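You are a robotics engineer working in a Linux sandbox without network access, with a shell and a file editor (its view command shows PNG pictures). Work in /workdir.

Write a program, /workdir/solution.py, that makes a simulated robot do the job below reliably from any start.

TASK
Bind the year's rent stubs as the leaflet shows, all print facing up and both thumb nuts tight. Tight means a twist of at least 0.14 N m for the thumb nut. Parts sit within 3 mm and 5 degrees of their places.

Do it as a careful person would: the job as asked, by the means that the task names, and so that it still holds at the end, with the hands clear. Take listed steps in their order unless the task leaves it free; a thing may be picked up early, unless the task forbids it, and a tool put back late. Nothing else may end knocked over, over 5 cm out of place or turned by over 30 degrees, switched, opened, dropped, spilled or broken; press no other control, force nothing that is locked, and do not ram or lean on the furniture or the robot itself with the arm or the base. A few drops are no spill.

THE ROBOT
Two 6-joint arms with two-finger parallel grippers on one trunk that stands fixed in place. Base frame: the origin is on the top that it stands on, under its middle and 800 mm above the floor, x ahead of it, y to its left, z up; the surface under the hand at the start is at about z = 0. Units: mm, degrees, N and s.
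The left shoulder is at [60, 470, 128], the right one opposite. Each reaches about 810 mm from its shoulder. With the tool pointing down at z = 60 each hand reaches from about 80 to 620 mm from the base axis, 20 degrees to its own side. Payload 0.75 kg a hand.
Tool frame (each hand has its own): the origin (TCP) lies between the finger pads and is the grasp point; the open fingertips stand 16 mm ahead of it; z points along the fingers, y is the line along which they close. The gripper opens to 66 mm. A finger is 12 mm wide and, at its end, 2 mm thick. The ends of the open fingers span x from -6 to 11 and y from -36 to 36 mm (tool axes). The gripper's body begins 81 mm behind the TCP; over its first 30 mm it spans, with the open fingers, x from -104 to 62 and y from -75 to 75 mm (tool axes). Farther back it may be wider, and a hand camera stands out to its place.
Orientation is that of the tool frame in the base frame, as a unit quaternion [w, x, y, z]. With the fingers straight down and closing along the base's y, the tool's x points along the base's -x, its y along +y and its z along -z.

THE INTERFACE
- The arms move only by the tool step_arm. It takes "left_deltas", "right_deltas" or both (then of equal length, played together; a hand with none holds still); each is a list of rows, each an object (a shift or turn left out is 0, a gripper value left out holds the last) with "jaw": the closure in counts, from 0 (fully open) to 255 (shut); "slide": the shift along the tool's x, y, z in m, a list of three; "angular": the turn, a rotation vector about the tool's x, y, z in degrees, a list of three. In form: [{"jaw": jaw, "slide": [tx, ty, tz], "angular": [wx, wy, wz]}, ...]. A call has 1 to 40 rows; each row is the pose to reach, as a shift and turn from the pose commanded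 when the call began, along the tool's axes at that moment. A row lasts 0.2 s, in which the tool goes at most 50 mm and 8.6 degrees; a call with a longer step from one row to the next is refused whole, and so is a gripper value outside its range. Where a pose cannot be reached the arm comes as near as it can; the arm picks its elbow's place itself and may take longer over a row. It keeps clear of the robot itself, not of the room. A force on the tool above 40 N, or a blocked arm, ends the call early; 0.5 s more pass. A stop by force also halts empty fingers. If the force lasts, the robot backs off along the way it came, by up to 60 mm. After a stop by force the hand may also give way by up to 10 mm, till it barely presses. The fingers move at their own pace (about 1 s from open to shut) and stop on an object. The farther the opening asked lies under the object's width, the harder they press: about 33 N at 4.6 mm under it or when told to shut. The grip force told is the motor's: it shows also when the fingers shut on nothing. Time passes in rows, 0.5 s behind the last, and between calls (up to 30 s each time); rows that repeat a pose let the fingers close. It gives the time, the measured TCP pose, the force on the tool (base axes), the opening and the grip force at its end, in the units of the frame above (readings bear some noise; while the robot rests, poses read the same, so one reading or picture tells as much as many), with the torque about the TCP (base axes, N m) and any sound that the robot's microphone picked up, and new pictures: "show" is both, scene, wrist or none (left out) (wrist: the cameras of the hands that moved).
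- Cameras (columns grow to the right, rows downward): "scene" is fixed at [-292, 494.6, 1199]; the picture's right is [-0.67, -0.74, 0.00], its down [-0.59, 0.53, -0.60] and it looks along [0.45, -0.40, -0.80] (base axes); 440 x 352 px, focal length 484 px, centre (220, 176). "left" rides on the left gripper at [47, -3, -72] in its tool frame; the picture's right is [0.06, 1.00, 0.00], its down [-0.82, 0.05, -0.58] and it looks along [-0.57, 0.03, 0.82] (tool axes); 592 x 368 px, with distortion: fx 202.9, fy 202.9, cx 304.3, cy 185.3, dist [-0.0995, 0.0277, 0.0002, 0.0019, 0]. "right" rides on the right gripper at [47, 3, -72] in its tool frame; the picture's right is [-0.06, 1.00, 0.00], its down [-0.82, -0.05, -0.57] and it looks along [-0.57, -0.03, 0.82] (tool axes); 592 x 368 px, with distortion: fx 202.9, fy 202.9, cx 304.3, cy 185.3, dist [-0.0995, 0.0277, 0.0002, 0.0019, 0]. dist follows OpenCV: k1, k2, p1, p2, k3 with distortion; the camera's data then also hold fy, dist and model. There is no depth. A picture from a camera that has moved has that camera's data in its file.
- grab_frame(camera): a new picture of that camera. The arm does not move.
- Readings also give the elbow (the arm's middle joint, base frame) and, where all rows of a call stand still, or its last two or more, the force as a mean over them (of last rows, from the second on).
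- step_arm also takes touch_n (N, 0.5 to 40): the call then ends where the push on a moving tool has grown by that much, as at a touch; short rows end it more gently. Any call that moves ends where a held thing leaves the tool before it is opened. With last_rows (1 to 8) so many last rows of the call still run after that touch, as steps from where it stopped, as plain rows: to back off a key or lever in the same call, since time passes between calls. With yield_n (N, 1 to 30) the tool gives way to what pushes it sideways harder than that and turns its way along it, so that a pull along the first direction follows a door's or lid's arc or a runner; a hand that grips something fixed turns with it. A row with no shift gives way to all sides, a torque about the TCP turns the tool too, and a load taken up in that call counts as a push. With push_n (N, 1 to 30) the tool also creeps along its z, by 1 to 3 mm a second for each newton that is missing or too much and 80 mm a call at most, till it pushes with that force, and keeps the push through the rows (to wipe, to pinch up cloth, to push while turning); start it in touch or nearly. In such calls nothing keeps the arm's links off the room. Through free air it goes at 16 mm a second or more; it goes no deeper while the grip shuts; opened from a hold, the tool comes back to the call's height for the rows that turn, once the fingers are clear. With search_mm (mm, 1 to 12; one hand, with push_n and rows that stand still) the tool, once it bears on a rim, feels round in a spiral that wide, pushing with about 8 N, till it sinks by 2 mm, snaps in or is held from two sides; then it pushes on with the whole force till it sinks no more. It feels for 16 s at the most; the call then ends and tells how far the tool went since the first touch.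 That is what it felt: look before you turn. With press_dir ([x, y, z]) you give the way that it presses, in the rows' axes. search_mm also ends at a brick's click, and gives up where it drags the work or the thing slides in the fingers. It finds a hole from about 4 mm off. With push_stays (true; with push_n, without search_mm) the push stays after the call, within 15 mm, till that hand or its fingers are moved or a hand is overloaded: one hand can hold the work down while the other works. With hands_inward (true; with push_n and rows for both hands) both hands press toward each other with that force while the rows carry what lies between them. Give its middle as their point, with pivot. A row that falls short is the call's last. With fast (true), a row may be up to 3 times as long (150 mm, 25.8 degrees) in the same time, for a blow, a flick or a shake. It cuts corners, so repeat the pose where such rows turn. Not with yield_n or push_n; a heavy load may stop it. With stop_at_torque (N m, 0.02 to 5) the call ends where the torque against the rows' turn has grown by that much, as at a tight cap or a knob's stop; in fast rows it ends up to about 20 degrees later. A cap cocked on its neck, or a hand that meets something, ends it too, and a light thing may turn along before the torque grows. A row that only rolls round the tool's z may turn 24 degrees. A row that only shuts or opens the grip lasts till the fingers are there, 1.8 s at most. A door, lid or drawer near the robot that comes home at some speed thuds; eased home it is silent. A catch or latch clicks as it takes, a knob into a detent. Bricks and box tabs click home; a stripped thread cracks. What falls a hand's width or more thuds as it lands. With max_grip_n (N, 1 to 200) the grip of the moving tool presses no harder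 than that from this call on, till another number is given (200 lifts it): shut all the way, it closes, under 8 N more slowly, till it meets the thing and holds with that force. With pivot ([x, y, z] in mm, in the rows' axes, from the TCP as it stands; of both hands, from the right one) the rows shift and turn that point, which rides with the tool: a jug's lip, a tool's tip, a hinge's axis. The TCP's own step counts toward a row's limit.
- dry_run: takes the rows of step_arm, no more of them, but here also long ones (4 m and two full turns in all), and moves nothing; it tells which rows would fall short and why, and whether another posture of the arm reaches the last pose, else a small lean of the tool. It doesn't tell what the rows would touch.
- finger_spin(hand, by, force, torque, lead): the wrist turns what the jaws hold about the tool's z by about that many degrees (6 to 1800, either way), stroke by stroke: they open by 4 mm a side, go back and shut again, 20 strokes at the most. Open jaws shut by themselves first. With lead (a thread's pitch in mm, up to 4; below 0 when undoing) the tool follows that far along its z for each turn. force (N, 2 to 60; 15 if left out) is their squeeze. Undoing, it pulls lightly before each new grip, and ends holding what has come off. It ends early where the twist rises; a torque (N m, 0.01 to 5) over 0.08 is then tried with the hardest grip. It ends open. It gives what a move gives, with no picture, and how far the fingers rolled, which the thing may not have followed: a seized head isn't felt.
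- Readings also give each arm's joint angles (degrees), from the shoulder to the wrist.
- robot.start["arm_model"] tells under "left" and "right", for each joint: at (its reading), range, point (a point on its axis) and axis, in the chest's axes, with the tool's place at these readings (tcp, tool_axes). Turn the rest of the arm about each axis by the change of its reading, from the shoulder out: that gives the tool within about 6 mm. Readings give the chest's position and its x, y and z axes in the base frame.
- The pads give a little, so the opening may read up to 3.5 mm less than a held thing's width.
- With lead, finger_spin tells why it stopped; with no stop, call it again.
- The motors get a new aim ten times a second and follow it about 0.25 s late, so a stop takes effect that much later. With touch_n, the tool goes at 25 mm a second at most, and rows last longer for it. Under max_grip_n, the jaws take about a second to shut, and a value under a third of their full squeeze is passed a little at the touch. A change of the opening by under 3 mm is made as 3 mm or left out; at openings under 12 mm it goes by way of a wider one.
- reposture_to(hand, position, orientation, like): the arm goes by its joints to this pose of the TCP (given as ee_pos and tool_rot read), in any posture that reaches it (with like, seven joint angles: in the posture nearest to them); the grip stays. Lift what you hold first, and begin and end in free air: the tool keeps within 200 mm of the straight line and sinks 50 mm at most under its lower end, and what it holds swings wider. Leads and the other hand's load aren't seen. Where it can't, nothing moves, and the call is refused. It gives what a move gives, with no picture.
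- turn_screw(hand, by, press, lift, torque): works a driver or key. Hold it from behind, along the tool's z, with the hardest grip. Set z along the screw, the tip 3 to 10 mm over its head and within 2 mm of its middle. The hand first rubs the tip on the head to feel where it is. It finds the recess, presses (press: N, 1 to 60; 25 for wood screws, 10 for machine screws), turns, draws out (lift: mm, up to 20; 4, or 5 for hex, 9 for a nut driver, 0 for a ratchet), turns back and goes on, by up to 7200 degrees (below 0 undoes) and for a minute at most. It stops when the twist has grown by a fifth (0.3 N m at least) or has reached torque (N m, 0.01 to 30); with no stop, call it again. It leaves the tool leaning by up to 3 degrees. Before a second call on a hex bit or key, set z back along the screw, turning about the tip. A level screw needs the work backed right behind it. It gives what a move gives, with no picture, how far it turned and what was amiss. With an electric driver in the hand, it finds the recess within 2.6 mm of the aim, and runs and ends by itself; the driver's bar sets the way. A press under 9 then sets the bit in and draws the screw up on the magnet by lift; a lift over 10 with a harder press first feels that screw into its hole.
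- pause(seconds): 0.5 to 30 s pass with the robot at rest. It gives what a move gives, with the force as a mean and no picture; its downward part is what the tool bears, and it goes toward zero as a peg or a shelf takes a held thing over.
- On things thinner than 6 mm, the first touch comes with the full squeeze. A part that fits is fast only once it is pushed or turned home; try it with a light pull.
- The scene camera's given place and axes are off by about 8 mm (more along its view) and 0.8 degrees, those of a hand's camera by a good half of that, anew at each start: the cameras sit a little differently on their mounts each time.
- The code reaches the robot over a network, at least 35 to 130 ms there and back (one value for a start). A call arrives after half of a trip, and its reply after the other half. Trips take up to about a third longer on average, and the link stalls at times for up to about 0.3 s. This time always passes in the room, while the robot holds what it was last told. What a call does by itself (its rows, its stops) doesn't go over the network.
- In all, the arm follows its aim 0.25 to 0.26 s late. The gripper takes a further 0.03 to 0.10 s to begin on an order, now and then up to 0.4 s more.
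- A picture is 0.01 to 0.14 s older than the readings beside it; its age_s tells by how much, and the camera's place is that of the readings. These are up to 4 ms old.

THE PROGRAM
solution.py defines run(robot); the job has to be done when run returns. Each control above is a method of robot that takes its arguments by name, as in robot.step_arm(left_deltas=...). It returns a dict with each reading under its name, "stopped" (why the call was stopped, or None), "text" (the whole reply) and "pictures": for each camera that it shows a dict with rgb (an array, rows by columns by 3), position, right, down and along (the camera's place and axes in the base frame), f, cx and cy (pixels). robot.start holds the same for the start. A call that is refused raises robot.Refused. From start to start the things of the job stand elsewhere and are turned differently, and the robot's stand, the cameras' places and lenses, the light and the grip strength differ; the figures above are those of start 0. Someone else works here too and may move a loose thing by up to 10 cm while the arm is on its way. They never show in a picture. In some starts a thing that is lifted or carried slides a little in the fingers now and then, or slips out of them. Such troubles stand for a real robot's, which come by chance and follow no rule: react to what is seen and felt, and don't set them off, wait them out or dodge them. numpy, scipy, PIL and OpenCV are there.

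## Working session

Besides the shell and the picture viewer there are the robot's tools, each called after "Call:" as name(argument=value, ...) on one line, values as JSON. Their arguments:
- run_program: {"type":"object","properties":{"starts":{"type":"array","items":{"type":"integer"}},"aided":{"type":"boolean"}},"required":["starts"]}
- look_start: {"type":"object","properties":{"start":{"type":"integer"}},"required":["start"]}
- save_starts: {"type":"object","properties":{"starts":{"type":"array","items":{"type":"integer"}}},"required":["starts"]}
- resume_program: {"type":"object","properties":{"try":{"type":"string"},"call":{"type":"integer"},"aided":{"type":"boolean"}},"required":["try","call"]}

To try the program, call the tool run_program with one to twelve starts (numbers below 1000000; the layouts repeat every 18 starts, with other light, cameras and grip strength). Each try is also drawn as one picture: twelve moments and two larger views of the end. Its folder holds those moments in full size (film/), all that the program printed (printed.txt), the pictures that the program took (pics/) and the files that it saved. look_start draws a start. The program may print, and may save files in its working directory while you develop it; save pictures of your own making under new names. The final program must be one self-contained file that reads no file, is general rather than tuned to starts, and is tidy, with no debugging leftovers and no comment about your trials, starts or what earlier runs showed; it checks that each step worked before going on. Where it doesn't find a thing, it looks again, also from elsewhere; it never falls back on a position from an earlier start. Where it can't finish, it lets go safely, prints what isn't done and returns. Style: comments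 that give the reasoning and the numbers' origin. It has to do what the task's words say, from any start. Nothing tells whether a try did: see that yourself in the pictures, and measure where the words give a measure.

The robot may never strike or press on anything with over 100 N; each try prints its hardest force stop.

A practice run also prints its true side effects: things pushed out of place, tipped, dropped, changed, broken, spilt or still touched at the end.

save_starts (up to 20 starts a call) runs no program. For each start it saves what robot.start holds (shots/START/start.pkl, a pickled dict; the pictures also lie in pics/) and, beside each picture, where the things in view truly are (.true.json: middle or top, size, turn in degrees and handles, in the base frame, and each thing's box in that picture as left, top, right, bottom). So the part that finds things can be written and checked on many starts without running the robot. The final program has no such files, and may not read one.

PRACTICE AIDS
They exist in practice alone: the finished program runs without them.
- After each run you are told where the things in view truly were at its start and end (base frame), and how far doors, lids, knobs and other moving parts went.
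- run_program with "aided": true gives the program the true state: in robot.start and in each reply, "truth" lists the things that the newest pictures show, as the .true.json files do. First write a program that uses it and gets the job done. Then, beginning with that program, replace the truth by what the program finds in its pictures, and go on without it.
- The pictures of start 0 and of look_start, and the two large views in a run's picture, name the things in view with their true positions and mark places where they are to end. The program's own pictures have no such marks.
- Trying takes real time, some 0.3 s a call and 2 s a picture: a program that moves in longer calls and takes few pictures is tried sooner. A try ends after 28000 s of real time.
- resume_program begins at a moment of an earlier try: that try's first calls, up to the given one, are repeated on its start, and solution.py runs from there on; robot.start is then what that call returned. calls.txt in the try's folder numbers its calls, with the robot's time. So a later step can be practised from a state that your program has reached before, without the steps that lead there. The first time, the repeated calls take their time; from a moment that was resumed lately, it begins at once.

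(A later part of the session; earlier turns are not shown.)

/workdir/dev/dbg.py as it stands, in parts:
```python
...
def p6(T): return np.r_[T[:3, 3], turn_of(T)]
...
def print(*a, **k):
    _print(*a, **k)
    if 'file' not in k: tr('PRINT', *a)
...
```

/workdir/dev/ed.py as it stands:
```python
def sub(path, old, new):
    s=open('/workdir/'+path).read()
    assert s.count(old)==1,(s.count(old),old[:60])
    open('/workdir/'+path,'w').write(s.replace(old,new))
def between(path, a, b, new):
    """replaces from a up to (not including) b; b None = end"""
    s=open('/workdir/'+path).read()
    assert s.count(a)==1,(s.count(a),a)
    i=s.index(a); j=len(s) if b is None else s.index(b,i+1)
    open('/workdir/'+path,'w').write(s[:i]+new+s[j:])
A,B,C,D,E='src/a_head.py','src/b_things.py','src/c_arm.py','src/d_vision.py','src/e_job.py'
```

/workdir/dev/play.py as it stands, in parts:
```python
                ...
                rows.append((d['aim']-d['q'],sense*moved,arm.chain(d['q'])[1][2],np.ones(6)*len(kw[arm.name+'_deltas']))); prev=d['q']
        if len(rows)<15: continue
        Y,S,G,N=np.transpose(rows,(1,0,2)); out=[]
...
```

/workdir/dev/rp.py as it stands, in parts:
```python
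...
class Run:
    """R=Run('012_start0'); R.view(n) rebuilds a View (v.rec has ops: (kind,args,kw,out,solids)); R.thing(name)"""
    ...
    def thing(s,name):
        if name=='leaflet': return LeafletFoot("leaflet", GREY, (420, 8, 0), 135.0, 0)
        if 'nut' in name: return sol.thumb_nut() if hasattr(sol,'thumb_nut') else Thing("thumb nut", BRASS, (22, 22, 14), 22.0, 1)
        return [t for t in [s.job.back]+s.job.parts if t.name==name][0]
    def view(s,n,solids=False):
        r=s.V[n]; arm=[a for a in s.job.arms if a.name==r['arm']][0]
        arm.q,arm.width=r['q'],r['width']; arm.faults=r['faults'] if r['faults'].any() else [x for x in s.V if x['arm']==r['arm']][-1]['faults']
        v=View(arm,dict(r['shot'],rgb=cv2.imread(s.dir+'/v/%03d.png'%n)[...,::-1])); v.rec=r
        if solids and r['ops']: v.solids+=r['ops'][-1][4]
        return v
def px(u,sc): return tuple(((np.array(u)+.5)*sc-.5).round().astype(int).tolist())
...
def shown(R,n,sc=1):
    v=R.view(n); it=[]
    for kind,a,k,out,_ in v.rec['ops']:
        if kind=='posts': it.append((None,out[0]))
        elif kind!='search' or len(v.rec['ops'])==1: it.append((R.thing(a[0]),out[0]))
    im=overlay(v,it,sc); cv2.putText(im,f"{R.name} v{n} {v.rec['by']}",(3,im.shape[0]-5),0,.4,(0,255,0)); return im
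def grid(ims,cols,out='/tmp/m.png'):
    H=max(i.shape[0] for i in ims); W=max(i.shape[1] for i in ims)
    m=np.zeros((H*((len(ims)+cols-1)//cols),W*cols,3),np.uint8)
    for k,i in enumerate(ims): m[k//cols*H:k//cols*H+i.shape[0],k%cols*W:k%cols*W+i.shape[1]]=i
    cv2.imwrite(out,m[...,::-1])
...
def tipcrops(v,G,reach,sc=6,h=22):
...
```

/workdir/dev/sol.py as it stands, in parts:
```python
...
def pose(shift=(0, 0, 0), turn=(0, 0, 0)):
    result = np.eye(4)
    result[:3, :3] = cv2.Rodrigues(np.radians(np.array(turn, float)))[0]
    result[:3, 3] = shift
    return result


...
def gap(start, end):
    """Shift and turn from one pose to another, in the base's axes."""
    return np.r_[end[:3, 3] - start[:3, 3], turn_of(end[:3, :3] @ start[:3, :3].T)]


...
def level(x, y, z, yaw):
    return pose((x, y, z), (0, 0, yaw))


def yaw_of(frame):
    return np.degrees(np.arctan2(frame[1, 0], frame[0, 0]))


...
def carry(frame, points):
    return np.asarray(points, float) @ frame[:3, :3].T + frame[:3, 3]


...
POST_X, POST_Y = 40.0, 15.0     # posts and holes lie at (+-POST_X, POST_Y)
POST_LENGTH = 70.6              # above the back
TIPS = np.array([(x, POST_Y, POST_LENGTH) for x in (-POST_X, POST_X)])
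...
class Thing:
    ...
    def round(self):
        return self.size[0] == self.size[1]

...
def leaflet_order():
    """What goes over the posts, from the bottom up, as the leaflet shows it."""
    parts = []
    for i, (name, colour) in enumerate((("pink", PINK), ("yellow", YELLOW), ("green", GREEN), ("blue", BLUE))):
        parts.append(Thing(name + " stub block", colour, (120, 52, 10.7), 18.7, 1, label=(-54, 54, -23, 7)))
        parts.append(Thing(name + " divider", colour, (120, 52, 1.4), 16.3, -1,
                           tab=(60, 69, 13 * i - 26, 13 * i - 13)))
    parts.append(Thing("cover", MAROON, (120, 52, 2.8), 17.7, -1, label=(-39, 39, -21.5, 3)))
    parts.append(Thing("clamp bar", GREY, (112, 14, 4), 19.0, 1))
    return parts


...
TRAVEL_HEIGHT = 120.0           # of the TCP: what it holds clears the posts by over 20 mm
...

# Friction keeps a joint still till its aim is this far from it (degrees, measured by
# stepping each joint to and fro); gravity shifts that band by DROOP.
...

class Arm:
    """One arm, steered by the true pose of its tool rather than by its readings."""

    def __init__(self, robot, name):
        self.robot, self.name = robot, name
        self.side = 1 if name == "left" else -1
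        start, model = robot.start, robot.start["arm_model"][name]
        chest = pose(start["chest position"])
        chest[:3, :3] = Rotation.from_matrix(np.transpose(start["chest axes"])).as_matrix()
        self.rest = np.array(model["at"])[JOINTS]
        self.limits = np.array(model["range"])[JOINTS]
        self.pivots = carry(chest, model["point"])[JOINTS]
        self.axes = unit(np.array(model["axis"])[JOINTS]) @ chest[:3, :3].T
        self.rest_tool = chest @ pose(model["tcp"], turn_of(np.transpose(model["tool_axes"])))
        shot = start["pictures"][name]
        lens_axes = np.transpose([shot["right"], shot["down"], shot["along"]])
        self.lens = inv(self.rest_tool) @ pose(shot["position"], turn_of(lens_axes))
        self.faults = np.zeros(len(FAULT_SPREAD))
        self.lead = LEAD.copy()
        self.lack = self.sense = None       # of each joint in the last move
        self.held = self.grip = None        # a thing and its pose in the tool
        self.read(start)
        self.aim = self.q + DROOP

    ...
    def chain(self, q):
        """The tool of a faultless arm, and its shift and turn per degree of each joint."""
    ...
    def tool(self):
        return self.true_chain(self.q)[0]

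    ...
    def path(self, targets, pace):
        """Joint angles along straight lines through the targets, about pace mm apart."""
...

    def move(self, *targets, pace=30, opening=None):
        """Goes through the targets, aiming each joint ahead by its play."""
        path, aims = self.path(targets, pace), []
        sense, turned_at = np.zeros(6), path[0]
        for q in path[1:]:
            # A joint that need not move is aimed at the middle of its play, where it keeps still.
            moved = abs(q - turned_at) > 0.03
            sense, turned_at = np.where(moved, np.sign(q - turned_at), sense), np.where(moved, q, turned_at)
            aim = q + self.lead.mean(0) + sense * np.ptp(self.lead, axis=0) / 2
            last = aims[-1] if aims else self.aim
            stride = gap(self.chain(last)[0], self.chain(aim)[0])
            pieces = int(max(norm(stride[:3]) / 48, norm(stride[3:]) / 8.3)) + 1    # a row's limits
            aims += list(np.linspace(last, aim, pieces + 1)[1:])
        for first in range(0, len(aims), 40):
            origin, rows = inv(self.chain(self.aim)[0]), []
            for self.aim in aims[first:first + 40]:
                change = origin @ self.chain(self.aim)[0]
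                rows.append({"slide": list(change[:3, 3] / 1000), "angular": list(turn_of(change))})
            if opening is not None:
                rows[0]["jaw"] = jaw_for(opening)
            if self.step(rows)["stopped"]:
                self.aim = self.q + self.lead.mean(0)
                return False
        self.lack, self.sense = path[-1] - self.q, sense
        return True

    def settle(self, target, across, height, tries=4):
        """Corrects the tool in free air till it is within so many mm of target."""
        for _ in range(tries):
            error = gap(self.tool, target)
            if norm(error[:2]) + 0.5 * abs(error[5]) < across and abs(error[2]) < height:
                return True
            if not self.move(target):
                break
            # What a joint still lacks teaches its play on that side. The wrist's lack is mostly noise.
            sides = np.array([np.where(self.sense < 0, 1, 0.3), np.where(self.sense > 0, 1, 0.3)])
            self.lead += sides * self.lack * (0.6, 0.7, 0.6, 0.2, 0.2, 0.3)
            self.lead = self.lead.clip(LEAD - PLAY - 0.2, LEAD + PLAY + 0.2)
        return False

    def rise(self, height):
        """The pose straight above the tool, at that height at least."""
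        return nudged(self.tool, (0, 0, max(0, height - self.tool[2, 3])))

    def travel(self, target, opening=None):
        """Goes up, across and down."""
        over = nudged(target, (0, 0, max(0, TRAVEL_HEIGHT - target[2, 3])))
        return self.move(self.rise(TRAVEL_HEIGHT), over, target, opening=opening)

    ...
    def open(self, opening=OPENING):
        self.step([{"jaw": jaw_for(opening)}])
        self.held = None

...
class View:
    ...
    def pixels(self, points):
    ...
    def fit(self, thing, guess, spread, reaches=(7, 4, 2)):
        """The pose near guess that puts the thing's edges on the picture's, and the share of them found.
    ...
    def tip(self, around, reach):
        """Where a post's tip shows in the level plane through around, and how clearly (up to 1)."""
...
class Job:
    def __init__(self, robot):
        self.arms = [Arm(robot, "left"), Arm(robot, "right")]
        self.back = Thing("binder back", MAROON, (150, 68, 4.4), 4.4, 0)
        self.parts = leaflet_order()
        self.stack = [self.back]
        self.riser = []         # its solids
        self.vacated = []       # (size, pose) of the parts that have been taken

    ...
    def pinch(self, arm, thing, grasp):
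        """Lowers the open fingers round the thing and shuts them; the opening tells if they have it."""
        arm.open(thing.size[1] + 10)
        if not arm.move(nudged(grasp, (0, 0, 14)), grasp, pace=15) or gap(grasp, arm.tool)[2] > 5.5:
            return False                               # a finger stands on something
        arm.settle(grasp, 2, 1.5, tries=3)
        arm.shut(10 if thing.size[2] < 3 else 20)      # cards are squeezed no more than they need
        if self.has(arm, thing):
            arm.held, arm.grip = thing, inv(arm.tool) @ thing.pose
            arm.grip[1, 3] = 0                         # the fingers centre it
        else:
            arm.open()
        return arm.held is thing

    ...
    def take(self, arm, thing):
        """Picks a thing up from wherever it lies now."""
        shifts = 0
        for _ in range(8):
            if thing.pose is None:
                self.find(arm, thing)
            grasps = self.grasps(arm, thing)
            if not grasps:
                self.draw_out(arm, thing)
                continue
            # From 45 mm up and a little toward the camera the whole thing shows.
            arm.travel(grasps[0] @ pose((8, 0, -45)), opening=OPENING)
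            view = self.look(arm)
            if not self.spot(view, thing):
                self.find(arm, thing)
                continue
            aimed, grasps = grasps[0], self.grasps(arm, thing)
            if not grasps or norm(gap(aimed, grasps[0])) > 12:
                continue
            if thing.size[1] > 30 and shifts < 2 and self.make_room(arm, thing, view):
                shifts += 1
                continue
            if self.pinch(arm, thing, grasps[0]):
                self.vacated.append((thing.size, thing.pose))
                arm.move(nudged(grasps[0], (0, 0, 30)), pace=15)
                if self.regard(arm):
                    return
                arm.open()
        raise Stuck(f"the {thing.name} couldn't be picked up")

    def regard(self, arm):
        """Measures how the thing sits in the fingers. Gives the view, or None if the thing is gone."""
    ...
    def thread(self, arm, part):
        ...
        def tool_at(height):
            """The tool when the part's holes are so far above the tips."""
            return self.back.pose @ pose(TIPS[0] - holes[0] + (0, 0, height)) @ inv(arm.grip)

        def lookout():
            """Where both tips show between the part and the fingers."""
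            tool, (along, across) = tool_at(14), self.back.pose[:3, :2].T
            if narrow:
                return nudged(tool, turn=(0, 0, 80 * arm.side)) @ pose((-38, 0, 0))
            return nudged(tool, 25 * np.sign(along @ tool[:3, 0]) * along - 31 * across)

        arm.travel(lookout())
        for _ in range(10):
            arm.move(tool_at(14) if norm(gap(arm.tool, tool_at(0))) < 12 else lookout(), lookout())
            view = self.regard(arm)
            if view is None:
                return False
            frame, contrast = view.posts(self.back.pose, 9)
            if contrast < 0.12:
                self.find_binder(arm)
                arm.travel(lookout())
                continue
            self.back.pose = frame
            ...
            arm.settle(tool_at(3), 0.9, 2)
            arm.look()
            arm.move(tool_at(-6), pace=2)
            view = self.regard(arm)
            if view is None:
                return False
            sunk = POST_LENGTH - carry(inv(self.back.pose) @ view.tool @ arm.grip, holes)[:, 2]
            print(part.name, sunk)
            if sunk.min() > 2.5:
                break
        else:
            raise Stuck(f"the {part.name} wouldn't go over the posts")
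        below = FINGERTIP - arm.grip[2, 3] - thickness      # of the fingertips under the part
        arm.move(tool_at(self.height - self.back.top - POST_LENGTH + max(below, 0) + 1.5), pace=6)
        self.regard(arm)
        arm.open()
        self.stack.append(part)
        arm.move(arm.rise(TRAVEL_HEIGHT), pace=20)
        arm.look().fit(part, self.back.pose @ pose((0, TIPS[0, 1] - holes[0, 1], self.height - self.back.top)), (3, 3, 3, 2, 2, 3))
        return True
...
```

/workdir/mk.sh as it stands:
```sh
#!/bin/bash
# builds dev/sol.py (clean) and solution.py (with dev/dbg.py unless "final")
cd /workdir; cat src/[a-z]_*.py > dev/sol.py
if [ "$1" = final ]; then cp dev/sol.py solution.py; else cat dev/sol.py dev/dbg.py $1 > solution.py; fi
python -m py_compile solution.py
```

```bash
cd /workdir && python - <<'EOF'
import sys; sys.path.insert(0,'dev')
from ed import *
between(C,"# Friction keeps a joint still","\n\nclass Arm",'''# Friction keeps a joint still till its aim is PLAY degrees from it (measured by stepping each
# joint to and fro). Gravity shifts that band by BIAS, and by DROOP per unit of lever.
PLAY = np.array([0.26, 0.62, 0.45, 0.08, 0.1, 0.32])
BIAS = np.array([0, 0.42, -0.27, 0, -0.25, 0])
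DROOP = np.array([0, 0.16, 0, 0, 0, 0])
LEAD = np.array([BIAS - PLAY, BIAS + PLAY])         # aim less reading, going down and going up
''')
sub(C,"self.aim = self.q + DROOP","self.aim = self.aim_for(self.q, 0)")
sub(C,"            aim = q + self.lead.mean(0) + sense * np.ptp(self.lead, axis=0) / 2\n","            aim = self.aim_for(q, sense)\n")
sub(C,"    def move(self,",'''    def aim_for(self, q, sense):
        return q + self.lead.mean(0) + sense * np.ptp(self.lead, axis=0) / 2 + DROOP * self.chain(q)[1][2]

    def move(self,''')
sub(C,"self.aim = self.q + self.lead.mean(0)","self.aim = self.q")
between(C,"    def settle(self","    def rise",'''    def learn(self, rate):
        """What a joint lacks after a move in free air teaches its play; at the wrist it is mostly noise."""
        sides = np.array([np.where(self.sense < 0, 1, 0.4), np.where(self.sense > 0, 1, 0.4)])
        self.lead += rate * sides * self.lack * (0.8, 1, 0.6, 0.3, 0.3, 0.4)
        self.lead = self.lead.clip(LEAD - PLAY - 0.2, LEAD + PLAY + 0.2)

    def settle(self, target, across, height, tries=4):
        """Corrects the tool in free air till it is within so many mm of target."""
        for _ in range(tries):
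            error = gap(self.tool, target)
            if norm(error[:2]) + 0.5 * abs(error[5]) < across and abs(error[2]) < height or not self.move(target):
                break
            self.learn(0.6)

''')
sub(C,"        return self.move(self.rise(TRAVEL_HEIGHT), over, target, opening=opening)","        if self.move(self.rise(TRAVEL_HEIGHT), over, target, opening=opening):\n            self.learn(0.25)")
between(E,"        def lookout():","        arm.travel(lookout())\n        for",'''        def lookout():
            """The part swung aside about the post under the camera: then nothing hides either tip."""
            end = np.sign(arm.grip[0, 0])
            swung = self.back.pose @ level(end * POST_X, POST_Y, POST_LENGTH + 20 + thickness, end * 55)
            return swung @ pose((-45 * end, -holes[0, 1] - 41, 0)) @ inv(arm.grip)

''')
sub(E,'''        arm.travel(lookout())
        for _ in range(10):
            arm.move(tool_at(14) if norm(gap(arm.tool, tool_at(0))) < 12 else lookout(), lookout())
''','''        for _ in range(8):
            arm.travel(lookout())
''')
sub(E,'''                arm.travel(lookout())
                continue''','''                continue''')
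sub(E,'''            if sunk.min() > 2.5:
                break
''','''            if sunk.min() > 2.5:
                break
            arm.move(tool_at(8), pace=4)
''')
sub(E,"        self.regard(arm)\n        arm.open()\n        self.stack","        arm.open()\n        self.stack")
EOF
./mk.sh
```

```text
(no output)
```

Call:
run_program(starts=[0,14,4])

```text
start 0: the program ran to its end; ended at 218 s after 99 calls; force stops 0; side effects: binder stubs pink is still touched; picture: runs/016_start0/film.png
truly, at the start (base frame, mm): binder back middle [264.0, -3.0, 37.0], turned -99.0 degrees; stub block middle [391.0, 313.0, 14.0], turned -89.0 degrees; divider middle [358.0, -339.0, 16.0], turned -96.0 degrees; stub block middle [309.0, 176.0, 14.0], turned -89.0 degrees; divider middle [290.0, -195.0, 16.0], turned -96.0 degrees; stub block middle [392.0, 177.0, 14.0], turned -89.0 degrees; divider middle [373.0, -204.0, 16.0], turned -96.0 degrees; stub block middle [308.0, 312.0, 14.0], turned -89.0 degrees; divider middle [276.0, -330.0, 16.0], turned -96.0 degrees; binder cover middle [208.0, -181.0, 17.0], turned -96.0 degrees; clamp bar middle [225.0, 312.0, 17.0], turned -89.0 degrees; thumb nut middle [223.0, 225.0, 15.0], turned 172.0 degrees; thumb nut middle [226.0, 157.0, 15.0], turned -89.0 degrees; divider board middle [283.0, -260.0, 8.0], turned -96.0 degrees; stub board middle [308.0, 242.0, 8.0], turned -89.0 degrees; binder leaflet middle [631.0, -6.0, 268.0], turned -89.0 degrees
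truly, at the end (base frame, mm): binder back middle [201.0, -2.0, 37.0], turned -93.0 degrees; stub block middle [234.0, 190.0, 207.0], turned 1.0 degrees; divider middle [358.0, -339.0, 16.0], turned -96.0 degrees; stub block middle [309.0, 176.0, 14.0], turned -89.0 degrees; divider middle [290.0, -195.0, 16.0], turned -96.0 degrees; stub block middle [392.0, 177.0, 14.0], turned -89.0 degrees; divider middle [373.0, -204.0, 16.0], turned -96.0 degrees; stub block middle [308.0, 312.0, 14.0], turned -89.0 degrees; divider middle [276.0, -330.0, 16.0], turned -96.0 degrees; binder cover middle [208.0, -181.0, 17.0], turned -96.0 degrees; clamp bar middle [225.0, 312.0, 17.0], turned -89.0 degrees; thumb nut middle [223.0, 225.0, 15.0], turned 172.0 degrees; thumb nut middle [226.0, 157.0, 15.0], turned -89.0 degrees; divider board middle [283.0, -260.0, 8.0], turned -96.0 degrees; stub board middle [308.0, 242.0, 8.0], turned -89.0 degrees; receipt pad middle [265.0, -571.0, 3.0], turned -86.0 degrees
truly, parts that move: punch waste drawer slides from 0 (shut) to 120 (open) mm: 0 at the start, 0 to 0 on the way, 0 at the end; postage label printer print button slides from 0 (shut) to 2 (open) mm: -0 at the start, -0 to -0 on the way, -0 at the end
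the pink stub block wouldn't go over the posts
cpu 23

start 14: the program crashed; ended at 427 s after 267 calls; force stops 0; side effects: binder cover is still touched; picture: runs/016_start14/film.png
truly, at the start (base frame, mm): binder back middle [334.0, 11.0, 37.0], turned 49.0 degrees; stub block middle [351.0, 329.0, 14.0], turned -81.0 degrees; divider middle [454.0, -307.0, 16.0], turned -80.0 degrees; stub block middle [290.0, 182.0, 14.0], turned -81.0 degrees; divider middle [349.0, -187.0, 16.0], turned -80.0 degrees; stub block middle [372.0, 195.0, 14.0], turned -81.0 degrees; divider middle [431.0, -173.0, 16.0], turned -80.0 degrees; stub block middle [269.0, 316.0, 14.0], turned -81.0 degrees; divider middle [372.0, -321.0, 16.0], turned -80.0 degrees; binder cover middle [266.0, -196.0, 17.0], turned -80.0 degrees; clamp bar middle [187.0, 303.0, 17.0], turned -81.0 degrees; thumb nut middle [203.0, 204.0, 15.0], turned -81.0 degrees; thumb nut middle [216.0, 166.0, 15.0], turned -1.0 degrees; divider board middle [360.0, -251.0, 8.0], turned -80.0 degrees; stub board middle [280.0, 247.0, 8.0], turned -81.0 degrees; binder leaflet middle [580.0, 46.0, 268.0], turned -80.0 degrees
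truly, at the end (base frame, mm): binder back middle [213.0, -16.0, 37.0], turned -80.0 degrees; stub block middle [213.0, -17.0, 12.0], turned -80.0 degrees; stub block middle [214.0, -16.0, 24.0], turned -81.0 degrees; divider middle [214.0, -22.0, 30.0], turned -80.0 degrees; stub block middle [214.0, -17.0, 37.0], turned -80.0 degrees; stub block middle [213.0, -17.0, 49.0], turned -81.0 degrees; divider middle [215.0, -21.0, 56.0], turned -80.0 degrees; binder cover middle [219.0, -299.0, 179.0], turned -90.0 degrees; clamp bar middle [187.0, 303.0, 17.0], turned -81.0 degrees; thumb nut middle [203.0, 204.0, 15.0], turned -81.0 degrees; thumb nut middle [216.0, 166.0, 15.0], turned -1.0 degrees; stub board middle [280.0, 247.0, 8.0], turned -81.0 degrees; divider board middle [353.0, -252.0, 8.0], turned -81.0 degrees; top left bench drawer middle [177.0, 339.0, -148.0], slid to 0.0 (shut 0.0, open 450.0); receipt pad middle [357.0, -564.0, 3.0], turned -78.0 degrees; punch waste drawer middle [478.0, 503.0, 12.0], slid to 0.0 (shut 0.0, open 120.0)
truly, parts that move: punch waste drawer slides from 0 (shut) to 120 (open) mm: 0 at the start, 0 to 0 on the way, 0 at the end; top left bench drawer slides from 0 (shut) to 450 (open) mm: 0 at the start, 0 to 0 on the way, 0 at the end; postage label printer print button slides from 0 (shut) to 2 (open) mm: -0 at the start, -0 to -0 on the way, -0 at the end
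pink stub block [5.87 5.83]
pink divider [7.8 7.5]
yellow stub block [5.63 5.22]
yellow divider [7.12 6.61]
green stub block [5.75 5.46]
green divider [5.05 5.17]
blue stub block [-1.72 -2.18]
blue stub block [7.16 7.45]
blue divider [4.63 5.31]
cover [-1.61 -1.33]
cpu 24
Traceback (most recent call last):
  File "solution.py", line 1076, in run
    _run(spy)
    ~~~~^^^^^
  File "solution.py", line 984, in run
    job.work()
    ~~~~~~~~^^
  File "solution.py", line 972, in work
    self.add(part)
    ~~~~~~~~^^^^^^
  File "solution.py", line 1015, in new
    if before: before(self, *a, **k)
               ~~~~~~^^^^^^^^^^^^^^^
  File "solution.py", line 1046, in before
    STATES[NOW[0]] = (name, len(LOG) - 1, pickle.dumps(([{k: v for k, v in arm.__dict__.items() if k != 'robot'} for arm in job.arms],
                                          ~~~~~~~~~~~~^^^^^^^^^^^^^^^^^^^^^^^^^^^^^^^^^^^^^^^^^^^^^^^^^^^^^^^^^^^^^^^^^^^^^^^^^^^^^^^^
_pickle.PicklingError: Can't pickle <class '<run_path>.Thing'>: import of module '<run_path>' failed

start 4: the program ran to its end; ended at 425 s after 217 calls; force stops 0; side effects: binder divider green is still touched; picture: runs/016_start4/film.png
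truly, at the start (base frame, mm): binder back middle [268.0, 31.0, 37.0], turned 122.0 degrees; stub block middle [370.0, 341.0, 14.0], turned -87.0 degrees; divider middle [401.0, -276.0, 16.0], turned -81.0 degrees; stub block middle [293.0, 201.0, 14.0], turned -87.0 degrees; divider middle [298.0, -154.0, 16.0], turned -81.0 degrees; stub block middle [376.0, 205.0, 14.0], turned -87.0 degrees; divider middle [380.0, -141.0, 16.0], turned -81.0 degrees; stub block middle [261.0, 387.0, 14.0], turned 84.0 degrees; divider middle [319.0, -289.0, 16.0], turned -81.0 degrees; binder cover middle [215.0, -163.0, 17.0], turned -81.0 degrees; clamp bar middle [204.0, 334.0, 17.0], turned -87.0 degrees; thumb nut middle [208.0, 234.0, 15.0], turned -87.0 degrees; thumb nut middle [211.0, 179.0, 15.0], turned -87.0 degrees; divider board middle [308.0, -219.0, 8.0], turned -81.0 degrees; stub board middle [290.0, 267.0, 8.0], turned -87.0 degrees; binder leaflet middle [618.0, 66.0, 268.0], turned -87.0 degrees
truly, at the end (base frame, mm): binder back middle [211.0, 17.0, 37.0], turned -84.0 degrees; stub block middle [211.0, 16.0, 12.0], turned -83.0 degrees; divider middle [211.0, 13.0, 18.0], turned -83.0 degrees; stub block middle [211.0, 17.0, 24.0], turned -84.0 degrees; divider middle [210.0, 13.0, 30.0], turned -84.0 degrees; stub block middle [211.0, 18.0, 37.0], turned -84.0 degrees; divider middle [234.0, -171.0, 211.0], turned 179.0 degrees; stub block middle [261.0, 387.0, 14.0], turned 84.0 degrees; divider middle [317.0, -289.0, 16.0], turned -81.0 degrees; binder cover middle [213.0, -164.0, 17.0], turned -81.0 degrees; clamp bar middle [204.0, 334.0, 17.0], turned -87.0 degrees; thumb nut middle [211.0, 179.0, 15.0], turned -87.0 degrees; stub board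 middle [290.0, 267.0, 8.0], turned -87.0 degrees; divider board middle [306.0, -220.0, 8.0], turned -81.0 degrees; top left bench drawer middle [198.0, 370.0, -148.0], slid to 0.0 (shut 0.0, open 450.0); punch waste drawer middle [516.0, 500.0, 12.0], slid to 0.0 (shut 0.0, open 120.0)
truly, parts that move: postage label printer print button slides from 0 (shut) to 2 (open) mm: -0 at the start, -0 to -0 on the way, -0 at the end; punch waste drawer slides from 0 (shut) to 120 (open) mm: 0 at the start, 0 to 0 on the way, 0 at the end; top left bench drawer slides from 0 (shut) to 450 (open) mm: 0 at the start, 0 to 0 on the way, 0 at the end
pink stub block [7.14 6.9 ]
pink divider [5.18 5.41]
yellow stub block [7.02 7.14]
yellow divider [6.68 5.91]
green stub block [6.76 6.48]
the green divider wouldn't go over the posts
cpu 28
```

```bash
cd /workdir; for r in 0 4 14; do echo "-- $r"; grep -E "posts|== (thread|draw)|PRINT" runs/016_start$r/trace.txt | cut -c13-100 | head -n $((r==0?4:40)); done;  python - <<'E'
import sys; sys.path.insert(0,'dev')
from rp import *
ims=[]
for run,k in (('016_start0',0),('016_start4',-1),('016_start14',6),('016_start14',-1)):
  R=Run(run)
  ns=[r['n'] for r in R.V if any(o[0]=='posts' for o in r['ops'])]
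  ims.append(shown(R,ns[k]))
grid(ims,2)
E
```

```text
-- 0
== thread ['left', 'pink stub block']
v25 posts d [ 2.69  0.32 -6.33  0.06 -0.01  0.17] 0.0
v27 posts d [1.74 2.13 6.56 0.   0.   5.97] 0.0
v29 posts d [1.57 1.72 6.8  0.   0.   5.63] 0.0
-- 4
== thread ['left', 'pink stub block']
v25 posts d [-0.22 -0.09 -0.26  0.03  0.05  0.02] 0.59
PRINT pink stub block [7.14 6.9 ]
== thread ['right', 'pink divider']
v31 posts d [ 1.14 -0.37 -4.47  0.    0.    0.56] 0.0
v33 posts d [ 0.7  -0.23 -3.56  0.    0.    1.2 ] 0.0
v35 posts d [ 0.05  0.11 -4.1   0.    0.    1.44] 0.0
v37 posts d [-0.13  0.42 -4.63  0.    0.    1.49] 0.0
v39 posts d [ 0.71 -0.4  -2.73  0.    0.    1.13] 0.38
PRINT pink divider [5.18 5.41]
== thread ['left', 'yellow stub block']
v45 posts d [ 0.02  0.24  3.48  0.    0.   -0.64] 0.0
v47 posts d [-4.72 -1.27  1.38  0.    0.    0.61] 0.57
PRINT yellow stub block [7.02 7.14]
== thread ['right', 'yellow divider']
v53 posts d [ 0.91  0.08 -4.73  0.    0.    0.96] 0.0
v55 posts d [ 0.93 -2.03 -1.92  0.    0.    1.25] 0.37
PRINT yellow divider [6.68 5.91]
== thread ['left', 'green stub block']
v61 posts d [-0.6   0.34  2.89  0.    0.   -0.78] 0.5
PRINT green stub block [6.76 6.48]
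== thread ['right', 'green divider']
v67 posts d [-0.33 -0.38 -6.74  0.    0.    1.54] 0.0
v69 posts d [ 1.11 -0.22 -6.15  0.    0.    2.02] 0.0
v71 posts d [ 1.14 -0.31 -6.2   0.    0.    2.02] 0.0
v73 posts d [ 1.27 -0.24 -5.08  0.    0.    1.91] 0.0
v75 posts d [ 0.99 -0.15 -6.2   0.    0.    1.83] 0.0
v77 posts d [ 1.06 -0.18 -6.33  0.    0.    1.83] 0.0
v79 posts d [ 0.78 -0.24 -6.56  0.    0.    2.05] 0.0
v81 posts d [ 1.38 -0.28 -5.59  0.    0.    1.77] 0.0
PRINT the green divider wouldn't go over the posts
PRINT cpu 28
-- 14
== thread ['left', 'pink stub block']
v25 posts d [-1.07  0.22 -0.01  0.05  0.07  0.  ] 0.55
PRINT pink stub block [5.87 5.83]
== thread ['right', 'pink divider']
v31 posts d [ 2.63  0.68 -2.65  0.    0.    0.3 ] 0.52
PRINT pink divider [7.8 7.5]
== thread ['left', 'yellow stub block']
v37 posts d [-1.41 -0.43  1.81  0.    0.   -0.38] 0.54
PRINT yellow stub block [5.63 5.22]
== thread ['right', 'yellow divider']
v43 posts d [ 2.17  1.   -2.28  0.    0.    0.63] 0.5
PRINT yellow divider [7.12 6.61]
== draw_out ['left', 'green stub block']
== thread ['left', 'green stub block']
v50 posts d [-3.73  4.73  1.46  0.    0.   -0.87] 0.6
PRINT green stub block [5.75 5.46]
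== draw_out ['right', 'green divider']
== thread ['right', 'green divider']
v57 posts d [ 1.6   0.25 -1.52  0.    0.    0.53] 0.53
PRINT green divider [5.05 5.17]
== thread ['left', 'blue stub block']
v63 posts d [-2.78  4.66  0.71  0.    0.   -0.44] 0.58
PRINT blue stub block [-1.72 -2.18]
v66 posts d [-0.7   0.13  0.83  0.    0.    0.09] 0.58
PRINT blue stub block [7.16 7.45]
== thread ['right', 'blue divider']
v72 posts d [ 1.46  0.65 -2.1   0.    0.    0.59] 0.46
PRINT blue divider [4.63 5.31]
== thread ['right', 'cover']
v78 posts d [-0.7   0.37  0.    0.    0.    0.  ] 0.47
PRINT cover [-1.61 -1.33]
v81 posts d [-0.89  0.61 -2.62  0.    0.    0.49] 0.48
PRINT cpu 24
```

View /tmp/m.png

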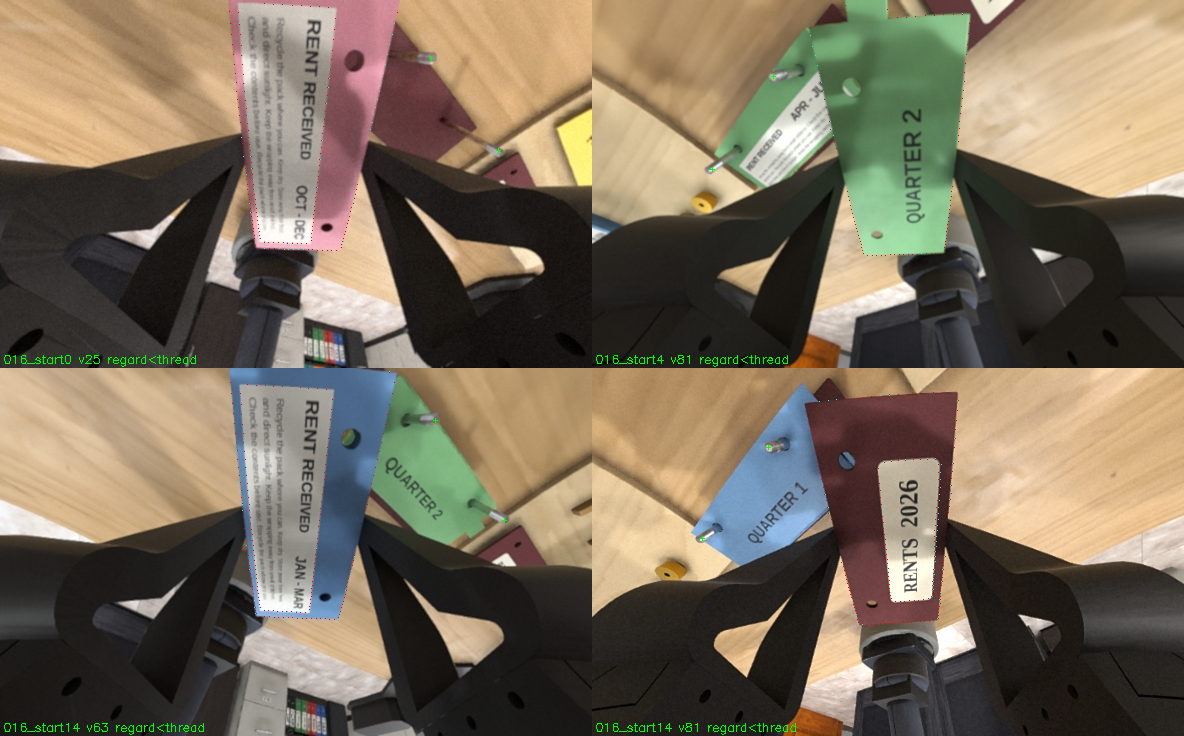

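```bash
cd /workdir && python - <<'EOF'
import sys; sys.path.insert(0,'dev')
from ed import *
sub(B,"(120, 52, 10.7), 18.7","(120, 52, 11), 19.0")
sub(B,"(120, 52, 1.4), 16.3","(120, 52, 1.6), 16.6")
sub(B,"(120, 52, 2.8), 17.7","(120, 52, 3), 18.0")
sub(B,"POST_LENGTH = 70.6 ","POST_LENGTH = 69.0 ")
sub(E,"(150, 68, 4.4), 4.4","(150, 68, 6), 6.0")
sub('dev/dbg.py',"if k != 'robot'}","if k not in ('robot', 'held')}")
EOF
./mk.sh; python - <<'E'
import sys; sys.path.insert(0,'dev')
from rp import *
ims=[]
for run in ('016_start4','016_start14'):
  R=Run(run); P=[R.job.back]+R.job.parts
  for r in R.V:
    if r['by'].startswith('thread') and r['ops']:
      v=R.view(r['n']); part=P[r['stack']-1]; h=sum(p.size[2] for p in P[:r['stack']])
      f,s=v.fit(part,r['ops'][0][3][0],(3,3,3,2,2,3))
      B=level(*f[:2,3],6,yaw_of(f)); t=[v.tip(x,4) for x in carry(B,TIPS)]
      print(r['n'],r['arm'][0],part.name[:10],'dz %.1f'%(f[2,3]-h),p6(f)[[0,1,5]],'tilt',np.degrees(f[2,:2]),'%.2f'%s,[(carry(inv(B),p)-T)[:2] for (p,c),T in zip(t,TIPS)])
  ns=[r['n'] for r in R.V if any(o[0]=='posts' for o in r['ops'])]
  for n in (ns[0],ns[1],ns[-4],ns[-1]):
    v=R.view(n,True); ims+=tipcrops(v,level(*v.rec['back'][:2,3],6,yaw_of(v.rec['back'])),9,sc=6,h=22)
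grid(ims,4)
E
```

```text
28 l pink stub  dz 2.0 [207.43  22.05 -82.17] tilt [1.23 3.99] 0.47 [array([-0.21,  0.28]), array([ 0.79, -1.62])]
42 r pink divid dz 21.8 [205.75  10.83 -83.84] tilt [2.95 0.53] 0.87 [array([-4.14, -1.06]), array([3.77, 2.36])]
50 l yellow stu dz 1.3 [207.23  21.74 -83.23] tilt [0.57 0.86] 0.91 [array([-0.89, -1.15]), array([ 0.16, -0.77])]
58 r yellow div dz 0.5 [205.85  20.65 -83.37] tilt [0.4  1.34] 0.97 [array([ 0.44, -0.55]), array([ 0.66, -0.83])]
64 l green stub dz 0.9 [206.86  23.13 -83.3 ] tilt [ 0.69 -0.16] 0.92 [array([ 0.91, -0.86]), array([ 1.96, -0.48])]
28 l pink stub  dz 2.6 [205.89 -20.   -78.95] tilt [5.93 3.69] 0.35 [array([0.19, 0.98]), array([ 0.26, -1.32])]
34 r pink divid dz 22.5 [205.39 -24.15 -79.39] tilt [10.85 -0.96] 0.69 [array([-0.27,  1.32]), array([-0.34, -0.45])]
40 l yellow stu dz 0.1 [206.4  -19.8  -81.01] tilt [0.81 1.88] 0.94 [array([ 0.3 , -1.31]), array([ 0.66, -0.61])]
46 r yellow div dz 1.5 [210.89 -20.92 -81.04] tilt [1.44 2.5 ] 0.97 [array([ 0.25, -0.04]), array([0., 0.])]
53 l green stub dz -0.3 [211.6  -18.72 -80.68] tilt [0.78 0.3 ] 0.96 [array([-0.9 , -0.87]), array([-0.66, -0.91])]
60 r green divi dz 0.4 [215.18 -18.08 -80.8 ] tilt [0.33 1.19] 0.92 [array([1.27, 0.05]), array([-0.04, -0.25])]
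69 l blue stub  dz 0.2 [216.17 -16.14 -80.72] tilt [0.37 0.  ] 0.95 [array([-0.74,  0.12]), array([-0.82, -0.37])]
75 r blue divid dz 1.0 [216.26 -17.13 -80.5 ] tilt [0.85 0.43] 0.97 [array([0.53, 0.16]), array([ 0.45, -0.33])]
```

View /tmp/m.png

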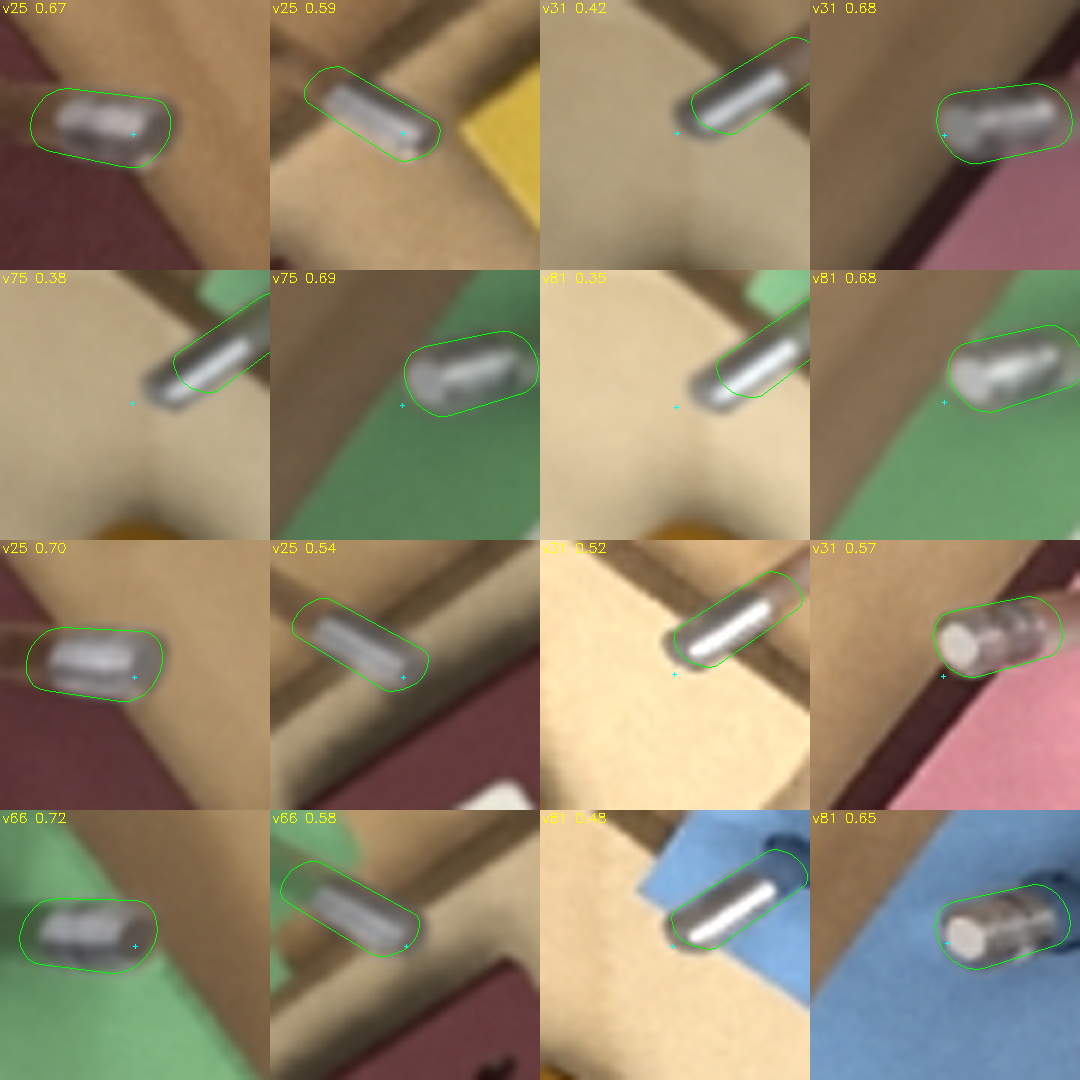

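```bash
cd /workdir && grep -A22 "== thread .*blue stub" runs/016_start14/trace.txt | cut -c13-140;  sed -n '/== add .*cover/,$p' runs/016_start14/trace.txt | cut -c13-140; grep -A14 "== draw_out" runs/016_start14/trace.txt | cut -c13-140
```

```text
== thread ['left', 'blue stub block']
   move l [148.  31. 112.] err [-0.67  1.79 -2.05  0.59  0.08 -0.07] F [-0.6, 4.1, -0.4] w 51.1 
v63 fit blue stub block z 101.6 d [-0.   -0.01 -0.02  0.01  0.01 -0.03] share 1.00
v63 posts d [-2.78  4.66  0.71  0.    0.   -0.44] 0.58
   move l [215. -17.  97.] err [ 0.04 -0.4   2.12 -0.32 -0.1   0.07] F [-0.3, -1.6, 3.1] w 51.1 
   move l [215. -17.  96.] err [ 0.15 -0.11  1.21 -0.18 -0.03 -0.09] F [-0.3, -1.4, 1.8] w 51.1 
   move l [215. -17.  87.] err [ 0.04 -0.77  7.62 -0.49 -0.05  0.05] F [0.9, -2.9, 10.7] w 51.1 
v65 fit blue stub block z 86.3 d [-0.01 -0.03  0.22  0.41  0.16 -0.  ] share 0.99
PRINT blue stub block [-1.72 -2.18]
   move l [215. -17. 100.] err [ 0.06 -1.53  1.25 -0.16 -0.39  0.04] F [-0.3, -2.6, -1.5] w 51.1 
   move l [153.  35. 112.] err [-1.5  -1.76 -3.06  0.34 -0.04  0.  ] F [0.8, -3.5, 1.9] w 51.1 
v66 fit blue stub block z 101.4 d [ 0.01 -0.02 -0.01  0.13  0.05 -0.04] share 1.00
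v66 posts d [-0.7   0.13  0.83  0.    0.    0.09] 0.58
   move l [215. -16.  97.] err [ 0.15 -0.04  2.09 -0.08 -0.11  0.14] F [0.2, -2.1, 2.2] w 51.1 
   move l [215. -16.  96.] err [-0.04  0.35  1.69  0.01 -0.12 -0.05] F [0.0, -1.1, 3.2] w 51.1 
   move l [215. -16.  87.] err [-0.04  0.54 -1.25  0.22 -0.   -0.03] F [1.3, -2.7, 1.9] w 51.1 
v68 fit blue stub block z 78.0 d [-0.03  0.02 -0.02 -0.16 -0.02  0.03] share 1.00
PRINT blue stub block [7.16 7.45]
   move l [215. -16.  61.] err [ 0.49 -0.1   2.94 -0.19 -0.1   0.13] F [0.1, 0.9, 4.9] w 51.1 
   move l [215. -16. 120.] err [ 0.5  -0.76 -2.63  0.31  0.12 -0.02] F [0.3, 1.9, -3.3] w 66.0 
v69 fit blue stub block z 55.0 d [ 0.49  0.41  4.01  0.01 -0.4   0.17] share 0.95
   move l [220. 300. 180.] err [-0.13 -1.19  1.4  -0.01 -0.19 -0.15] F [3.2, -4.5, 1.6] w 66.0 
== add ['blue divider']
== add ['cover']
== take ['right', 'cover']
   move r [ 270. -205.   72.] err [-0.82  0.31  0.51 -0.18 -0.03  0.3 ] F [1.7, -0.4, 3.7] w 66.0 
v76 search cover [ 263.12 -197.36  -80.45] match 0.92
v76 fit cover z 17.7 d [ 0.34 -0.09  0.03  0.02 -0.01 -0.58] share 0.86
   clutter 0 [0. 0.]
   move r [ 263. -198.   28.] err [ 0.35 -0.82  0.31  0.11  0.03 -0.11] F [1.6, 0.8, 2.9] w 63.0 
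   shut 51.4
   move r [ 263. -198.   58.] err [-0.43 -0.19  0.27  0.21 -0.05  0.22] F [-0.7, -0.8, -3.6] w 51.4 
v77 fit cover z 48.9 d [-0.19 -0.16  0.36 -0.4   0.31 -0.42] share 0.74
== thread ['right', 'cover']
   move r [174. -86. 104.] err [ 0.16  0.47  1.19  0.21 -0.18  0.01] F [1.2, 0.8, 1.7] w 51.4 
v78 fit cover z 96.4 d [-0.08  0.06 -0.01 -0.11 -0.21 -0.02] share 0.83
v78 posts d [-0.7   0.37  0.    0.    0.    0.  ] 0.47
   move r [217. -17.  88.] err [ 0.72  0.33  0.38  0.18 -0.11 -0.19] F [0.8, 2.0, 2.1] w 51.4 
   move r [217. -17.  78.] err [ 0.26  0.01  5.88  0.29 -0.2  -0.03] F [0.4, -1.3, 8.0] w 51.4 
v80 fit cover z 76.1 d [ 0.18 -0.06  0.92  2.3  -0.06 -0.23] share 0.84
PRINT cover [-1.61 -1.33]
   move r [217. -17.  91.] err [ 0.11  0.42  0.18  0.12 -0.32  0.17] F [-3.3, -9.4, -0.5] w 51.4 
   move r [174. -84. 103.] err [-0.76  0.09 -0.12 -0.06 -0.09 -0.  ] F [1.0, 0.3, 2.7] w 51.4 
v81 fit cover z 95.2 d [-0.01  0.03  0.03  0.01 -0.18 -0.04] share 0.88
v81 posts d [-0.89  0.61 -2.62  0.    0.    0.49] 0.48
   move r [218. -16.  85.] err [-1.58  0.01  1.7  -0.02  0.12  0.36] F [-0.4, 1.2, 3.4] w 51.4 
   move r [218. -16.  84.] err [-1.27  0.21  1.9   0.01  0.03  0.  ] F [-1.0, 1.4, 2.8] w 51.4 
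   move r [218. -16.  84.] err [-1.17  0.21  1.9   0.01  0.02 -0.  ] F [-1.3, 1.7, 4.1] w 51.4 
   move r [218. -16.  84.] err [-1.17  0.19  1.8   0.01 -0.05  0.01] F [-0.4, 2.8, 6.4] w 51.4 
   move r [218. -16.  84.] err [-1.17  0.2   1.5   0.03 -0.06  0.15] F [-1.7, 3.8, 7.8] w 51.4 
   move r [218. -16.  75.] err [ 1.12 -0.49 -0.48 -0.02  0.1   0.1 ] F [-0.7, 2.5, 7.9] w 46.6 
   move r [ 220. -300.  180.] err [ 0.55 -0.97 -0.04  0.15  0.07  0.03] F [2.4, 4.5, 2.3] w 46.5 
== add ['clamp bar']
PRINT cpu 24
== draw_out ['left', 'green stub block']
   move l [300. 171.  48.] err [ 1.06  0.07 -2.15 -0.   -0.12  0.29] F [1.7, -2.4, 2.5] w 65.9 
   move l [300. 171.  36.] err [ 0.9   0.47 -0.76 -0.16 -0.03  0.05] F [2.0, -1.4, 2.4] w 65.9 
   move l [380. 183.  36.] err [ 0.63 -1.88 -2.15 -0.36  0.19 -0.36] F [-9.6, 10.3, 0.7] w 65.9 
v47 search green stub block [375.92 197.42 -81.22] match 0.94
v47 fit green stub block z 18.5 d [ 0.64  0.09 -0.22 -0.05  0.03  0.27] share 1.00
   move l [378. 185.  24.] err [-0.59 -0.03  0.1  -0.3  -0.08 -0.08] F [1.7, -1.2, 2.5] w 61.9 
   shut 51.1
   move l [294. 172.  24.] err [-0.48 -1.97 -1.21  0.   -0.06 -0.06] F [2.6, -3.5, 3.3] w 51.1 
   move l [300. 171.  36.] err [-0.86 -0.85 -5.82  0.22  0.47  0.02] F [-3.3, 4.6, -0.5] w 66.0 
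   move l [291. 192.  72.] err [ 1.14  0.64  0.6   0.1  -0.03 -0.26] F [0.8, -1.8, 2.6] w 66.0 
v48 search green stub block [292.09 182.36 -80.95] match 0.97
v48 fit green stub block z 19.0 d [ 0.53  0.31  0.51  0.01 -0.03 -0.15] share 1.00
   clutter 0 [0. 0.]
   move l [292. 182.  28.] err [ 0.95 -0.58  0.85 -0.08 -0.03  0.11] F [0.8, -1.0, 2.8] w 62.0 

== draw_out ['right', 'green divider']
   move r [ 351. -172.   46.] err [-0.33 -0.48 -1.98  0.1   0.15  0.01] F [1.4, 0.2, 2.2] w 66.0 
   move r [ 351. -172.   34.] err [-0.33 -0.02 -1.12  0.15  0.12 -0.06] F [2.2, 1.5, 1.8] w 66.0 
   move r [ 431. -157.   34.] err [-0.32  0.38 -1.21  0.37  0.    0.21] F [-9.3, -11.3, 1.6] w 66.0 
v54 search green divider [ 431.26 -171.58  -80.42] match 0.94
v54 fit green divider z 16.8 d [ 0.18 -1.18  0.45 -0.    0.01 -0.78] share 0.99
   move r [ 428. -160.   25.] err [-0.14  0.47 -0.5   0.32 -0.05  0.03] F [0.8, 1.4, 3.2] w 63.0 
   shut 51.4
   move r [ 343. -174.   25.] err [-0.02 -1.01 -3.45 -0.21  0.26  0.  ] F [2.2, 5.9, 2.2] w 51.4 
   move r [ 351. -172.   34.] err [-0.44 -0.56 -1.99  0.27  0.56 -0.19] F [-5.2, -8.1, 1.8] w 66.0 
   move r [ 346. -194.   73.] err [-0.1  -0.58 -0.37 -0.13 -0.14  0.07] F [0.3, 1.1, 2.8] w 66.0 
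v55 search green divider [ 344.84 -184.54  -81.2 ] match 0.95
v55 fit green divider z 16.5 d [ 0.51 -0.66 -0.24 -0.01  0.12  0.17] share 1.00
   clutter 0 [0. 0.]
   move r [ 344. -185.   28.] err [-0.13  0.    0.82  0.08  0.15 -0.44] F [1.6, 1.4, 1.7] w 62.4 
```

```bash
cd /workdir && cat > dev/holes.py <<'E'
import sys; sys.path.insert(0,'dev')
from rp import *
rows=[]
for run in sys.argv[1:]:
  R=Run(run); ims=[]
  for r in R.V:
    if r['by'].startswith(('thread','engage')) and not r['ops'] and r['held']:
      v=R.view(r['n']); part=R.thing(r['held']); F=v.tool@r['grip']; e=np.sign(r['grip'][0,0]); col=[]; hy=15*(part.size[1]>30)
      for x in (40*e,-40*e):
        h,sc=11,5; u=v.pixels(carry(F,(x,hy,0))); o=np.round(u).astype(int)-h
        im=cv2.resize(cv2.getRectSubPix(v.rgb,(2*h+1,2*h+1),tuple((o+h).astype(float))),None,fx=sc,fy=sc,interpolation=cv2.INTER_CUBIC); im=(255*(im/255)**.7).astype(np.uint8)
        for a in np.radians(range(0,360,30)): cv2.circle(im,px(v.pixels(carry(F,(x+3.25*np.cos(a),hy+3.25*np.sin(a),0)))-o,sc),1,(255,0,0),-1)
        cv2.drawMarker(im,px(v.pixels(carry(r['back'],(x,15,75-r['back'][2,3] if int(run[:3])>16 else 70.6)))-o,sc),(0,255,0),cv2.MARKER_CROSS,5); col.append(im)
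      im=np.vstack(col); cv2.putText(im,'v%d'%r['n'],(2,10),0,.4,(0,0,0)); ims.append(im)
  rows.append(np.hstack(ims[:11]))
grid(rows,1)
E
python dev/holes.py 016_start4 016_start14
```

```text
(no output)
```

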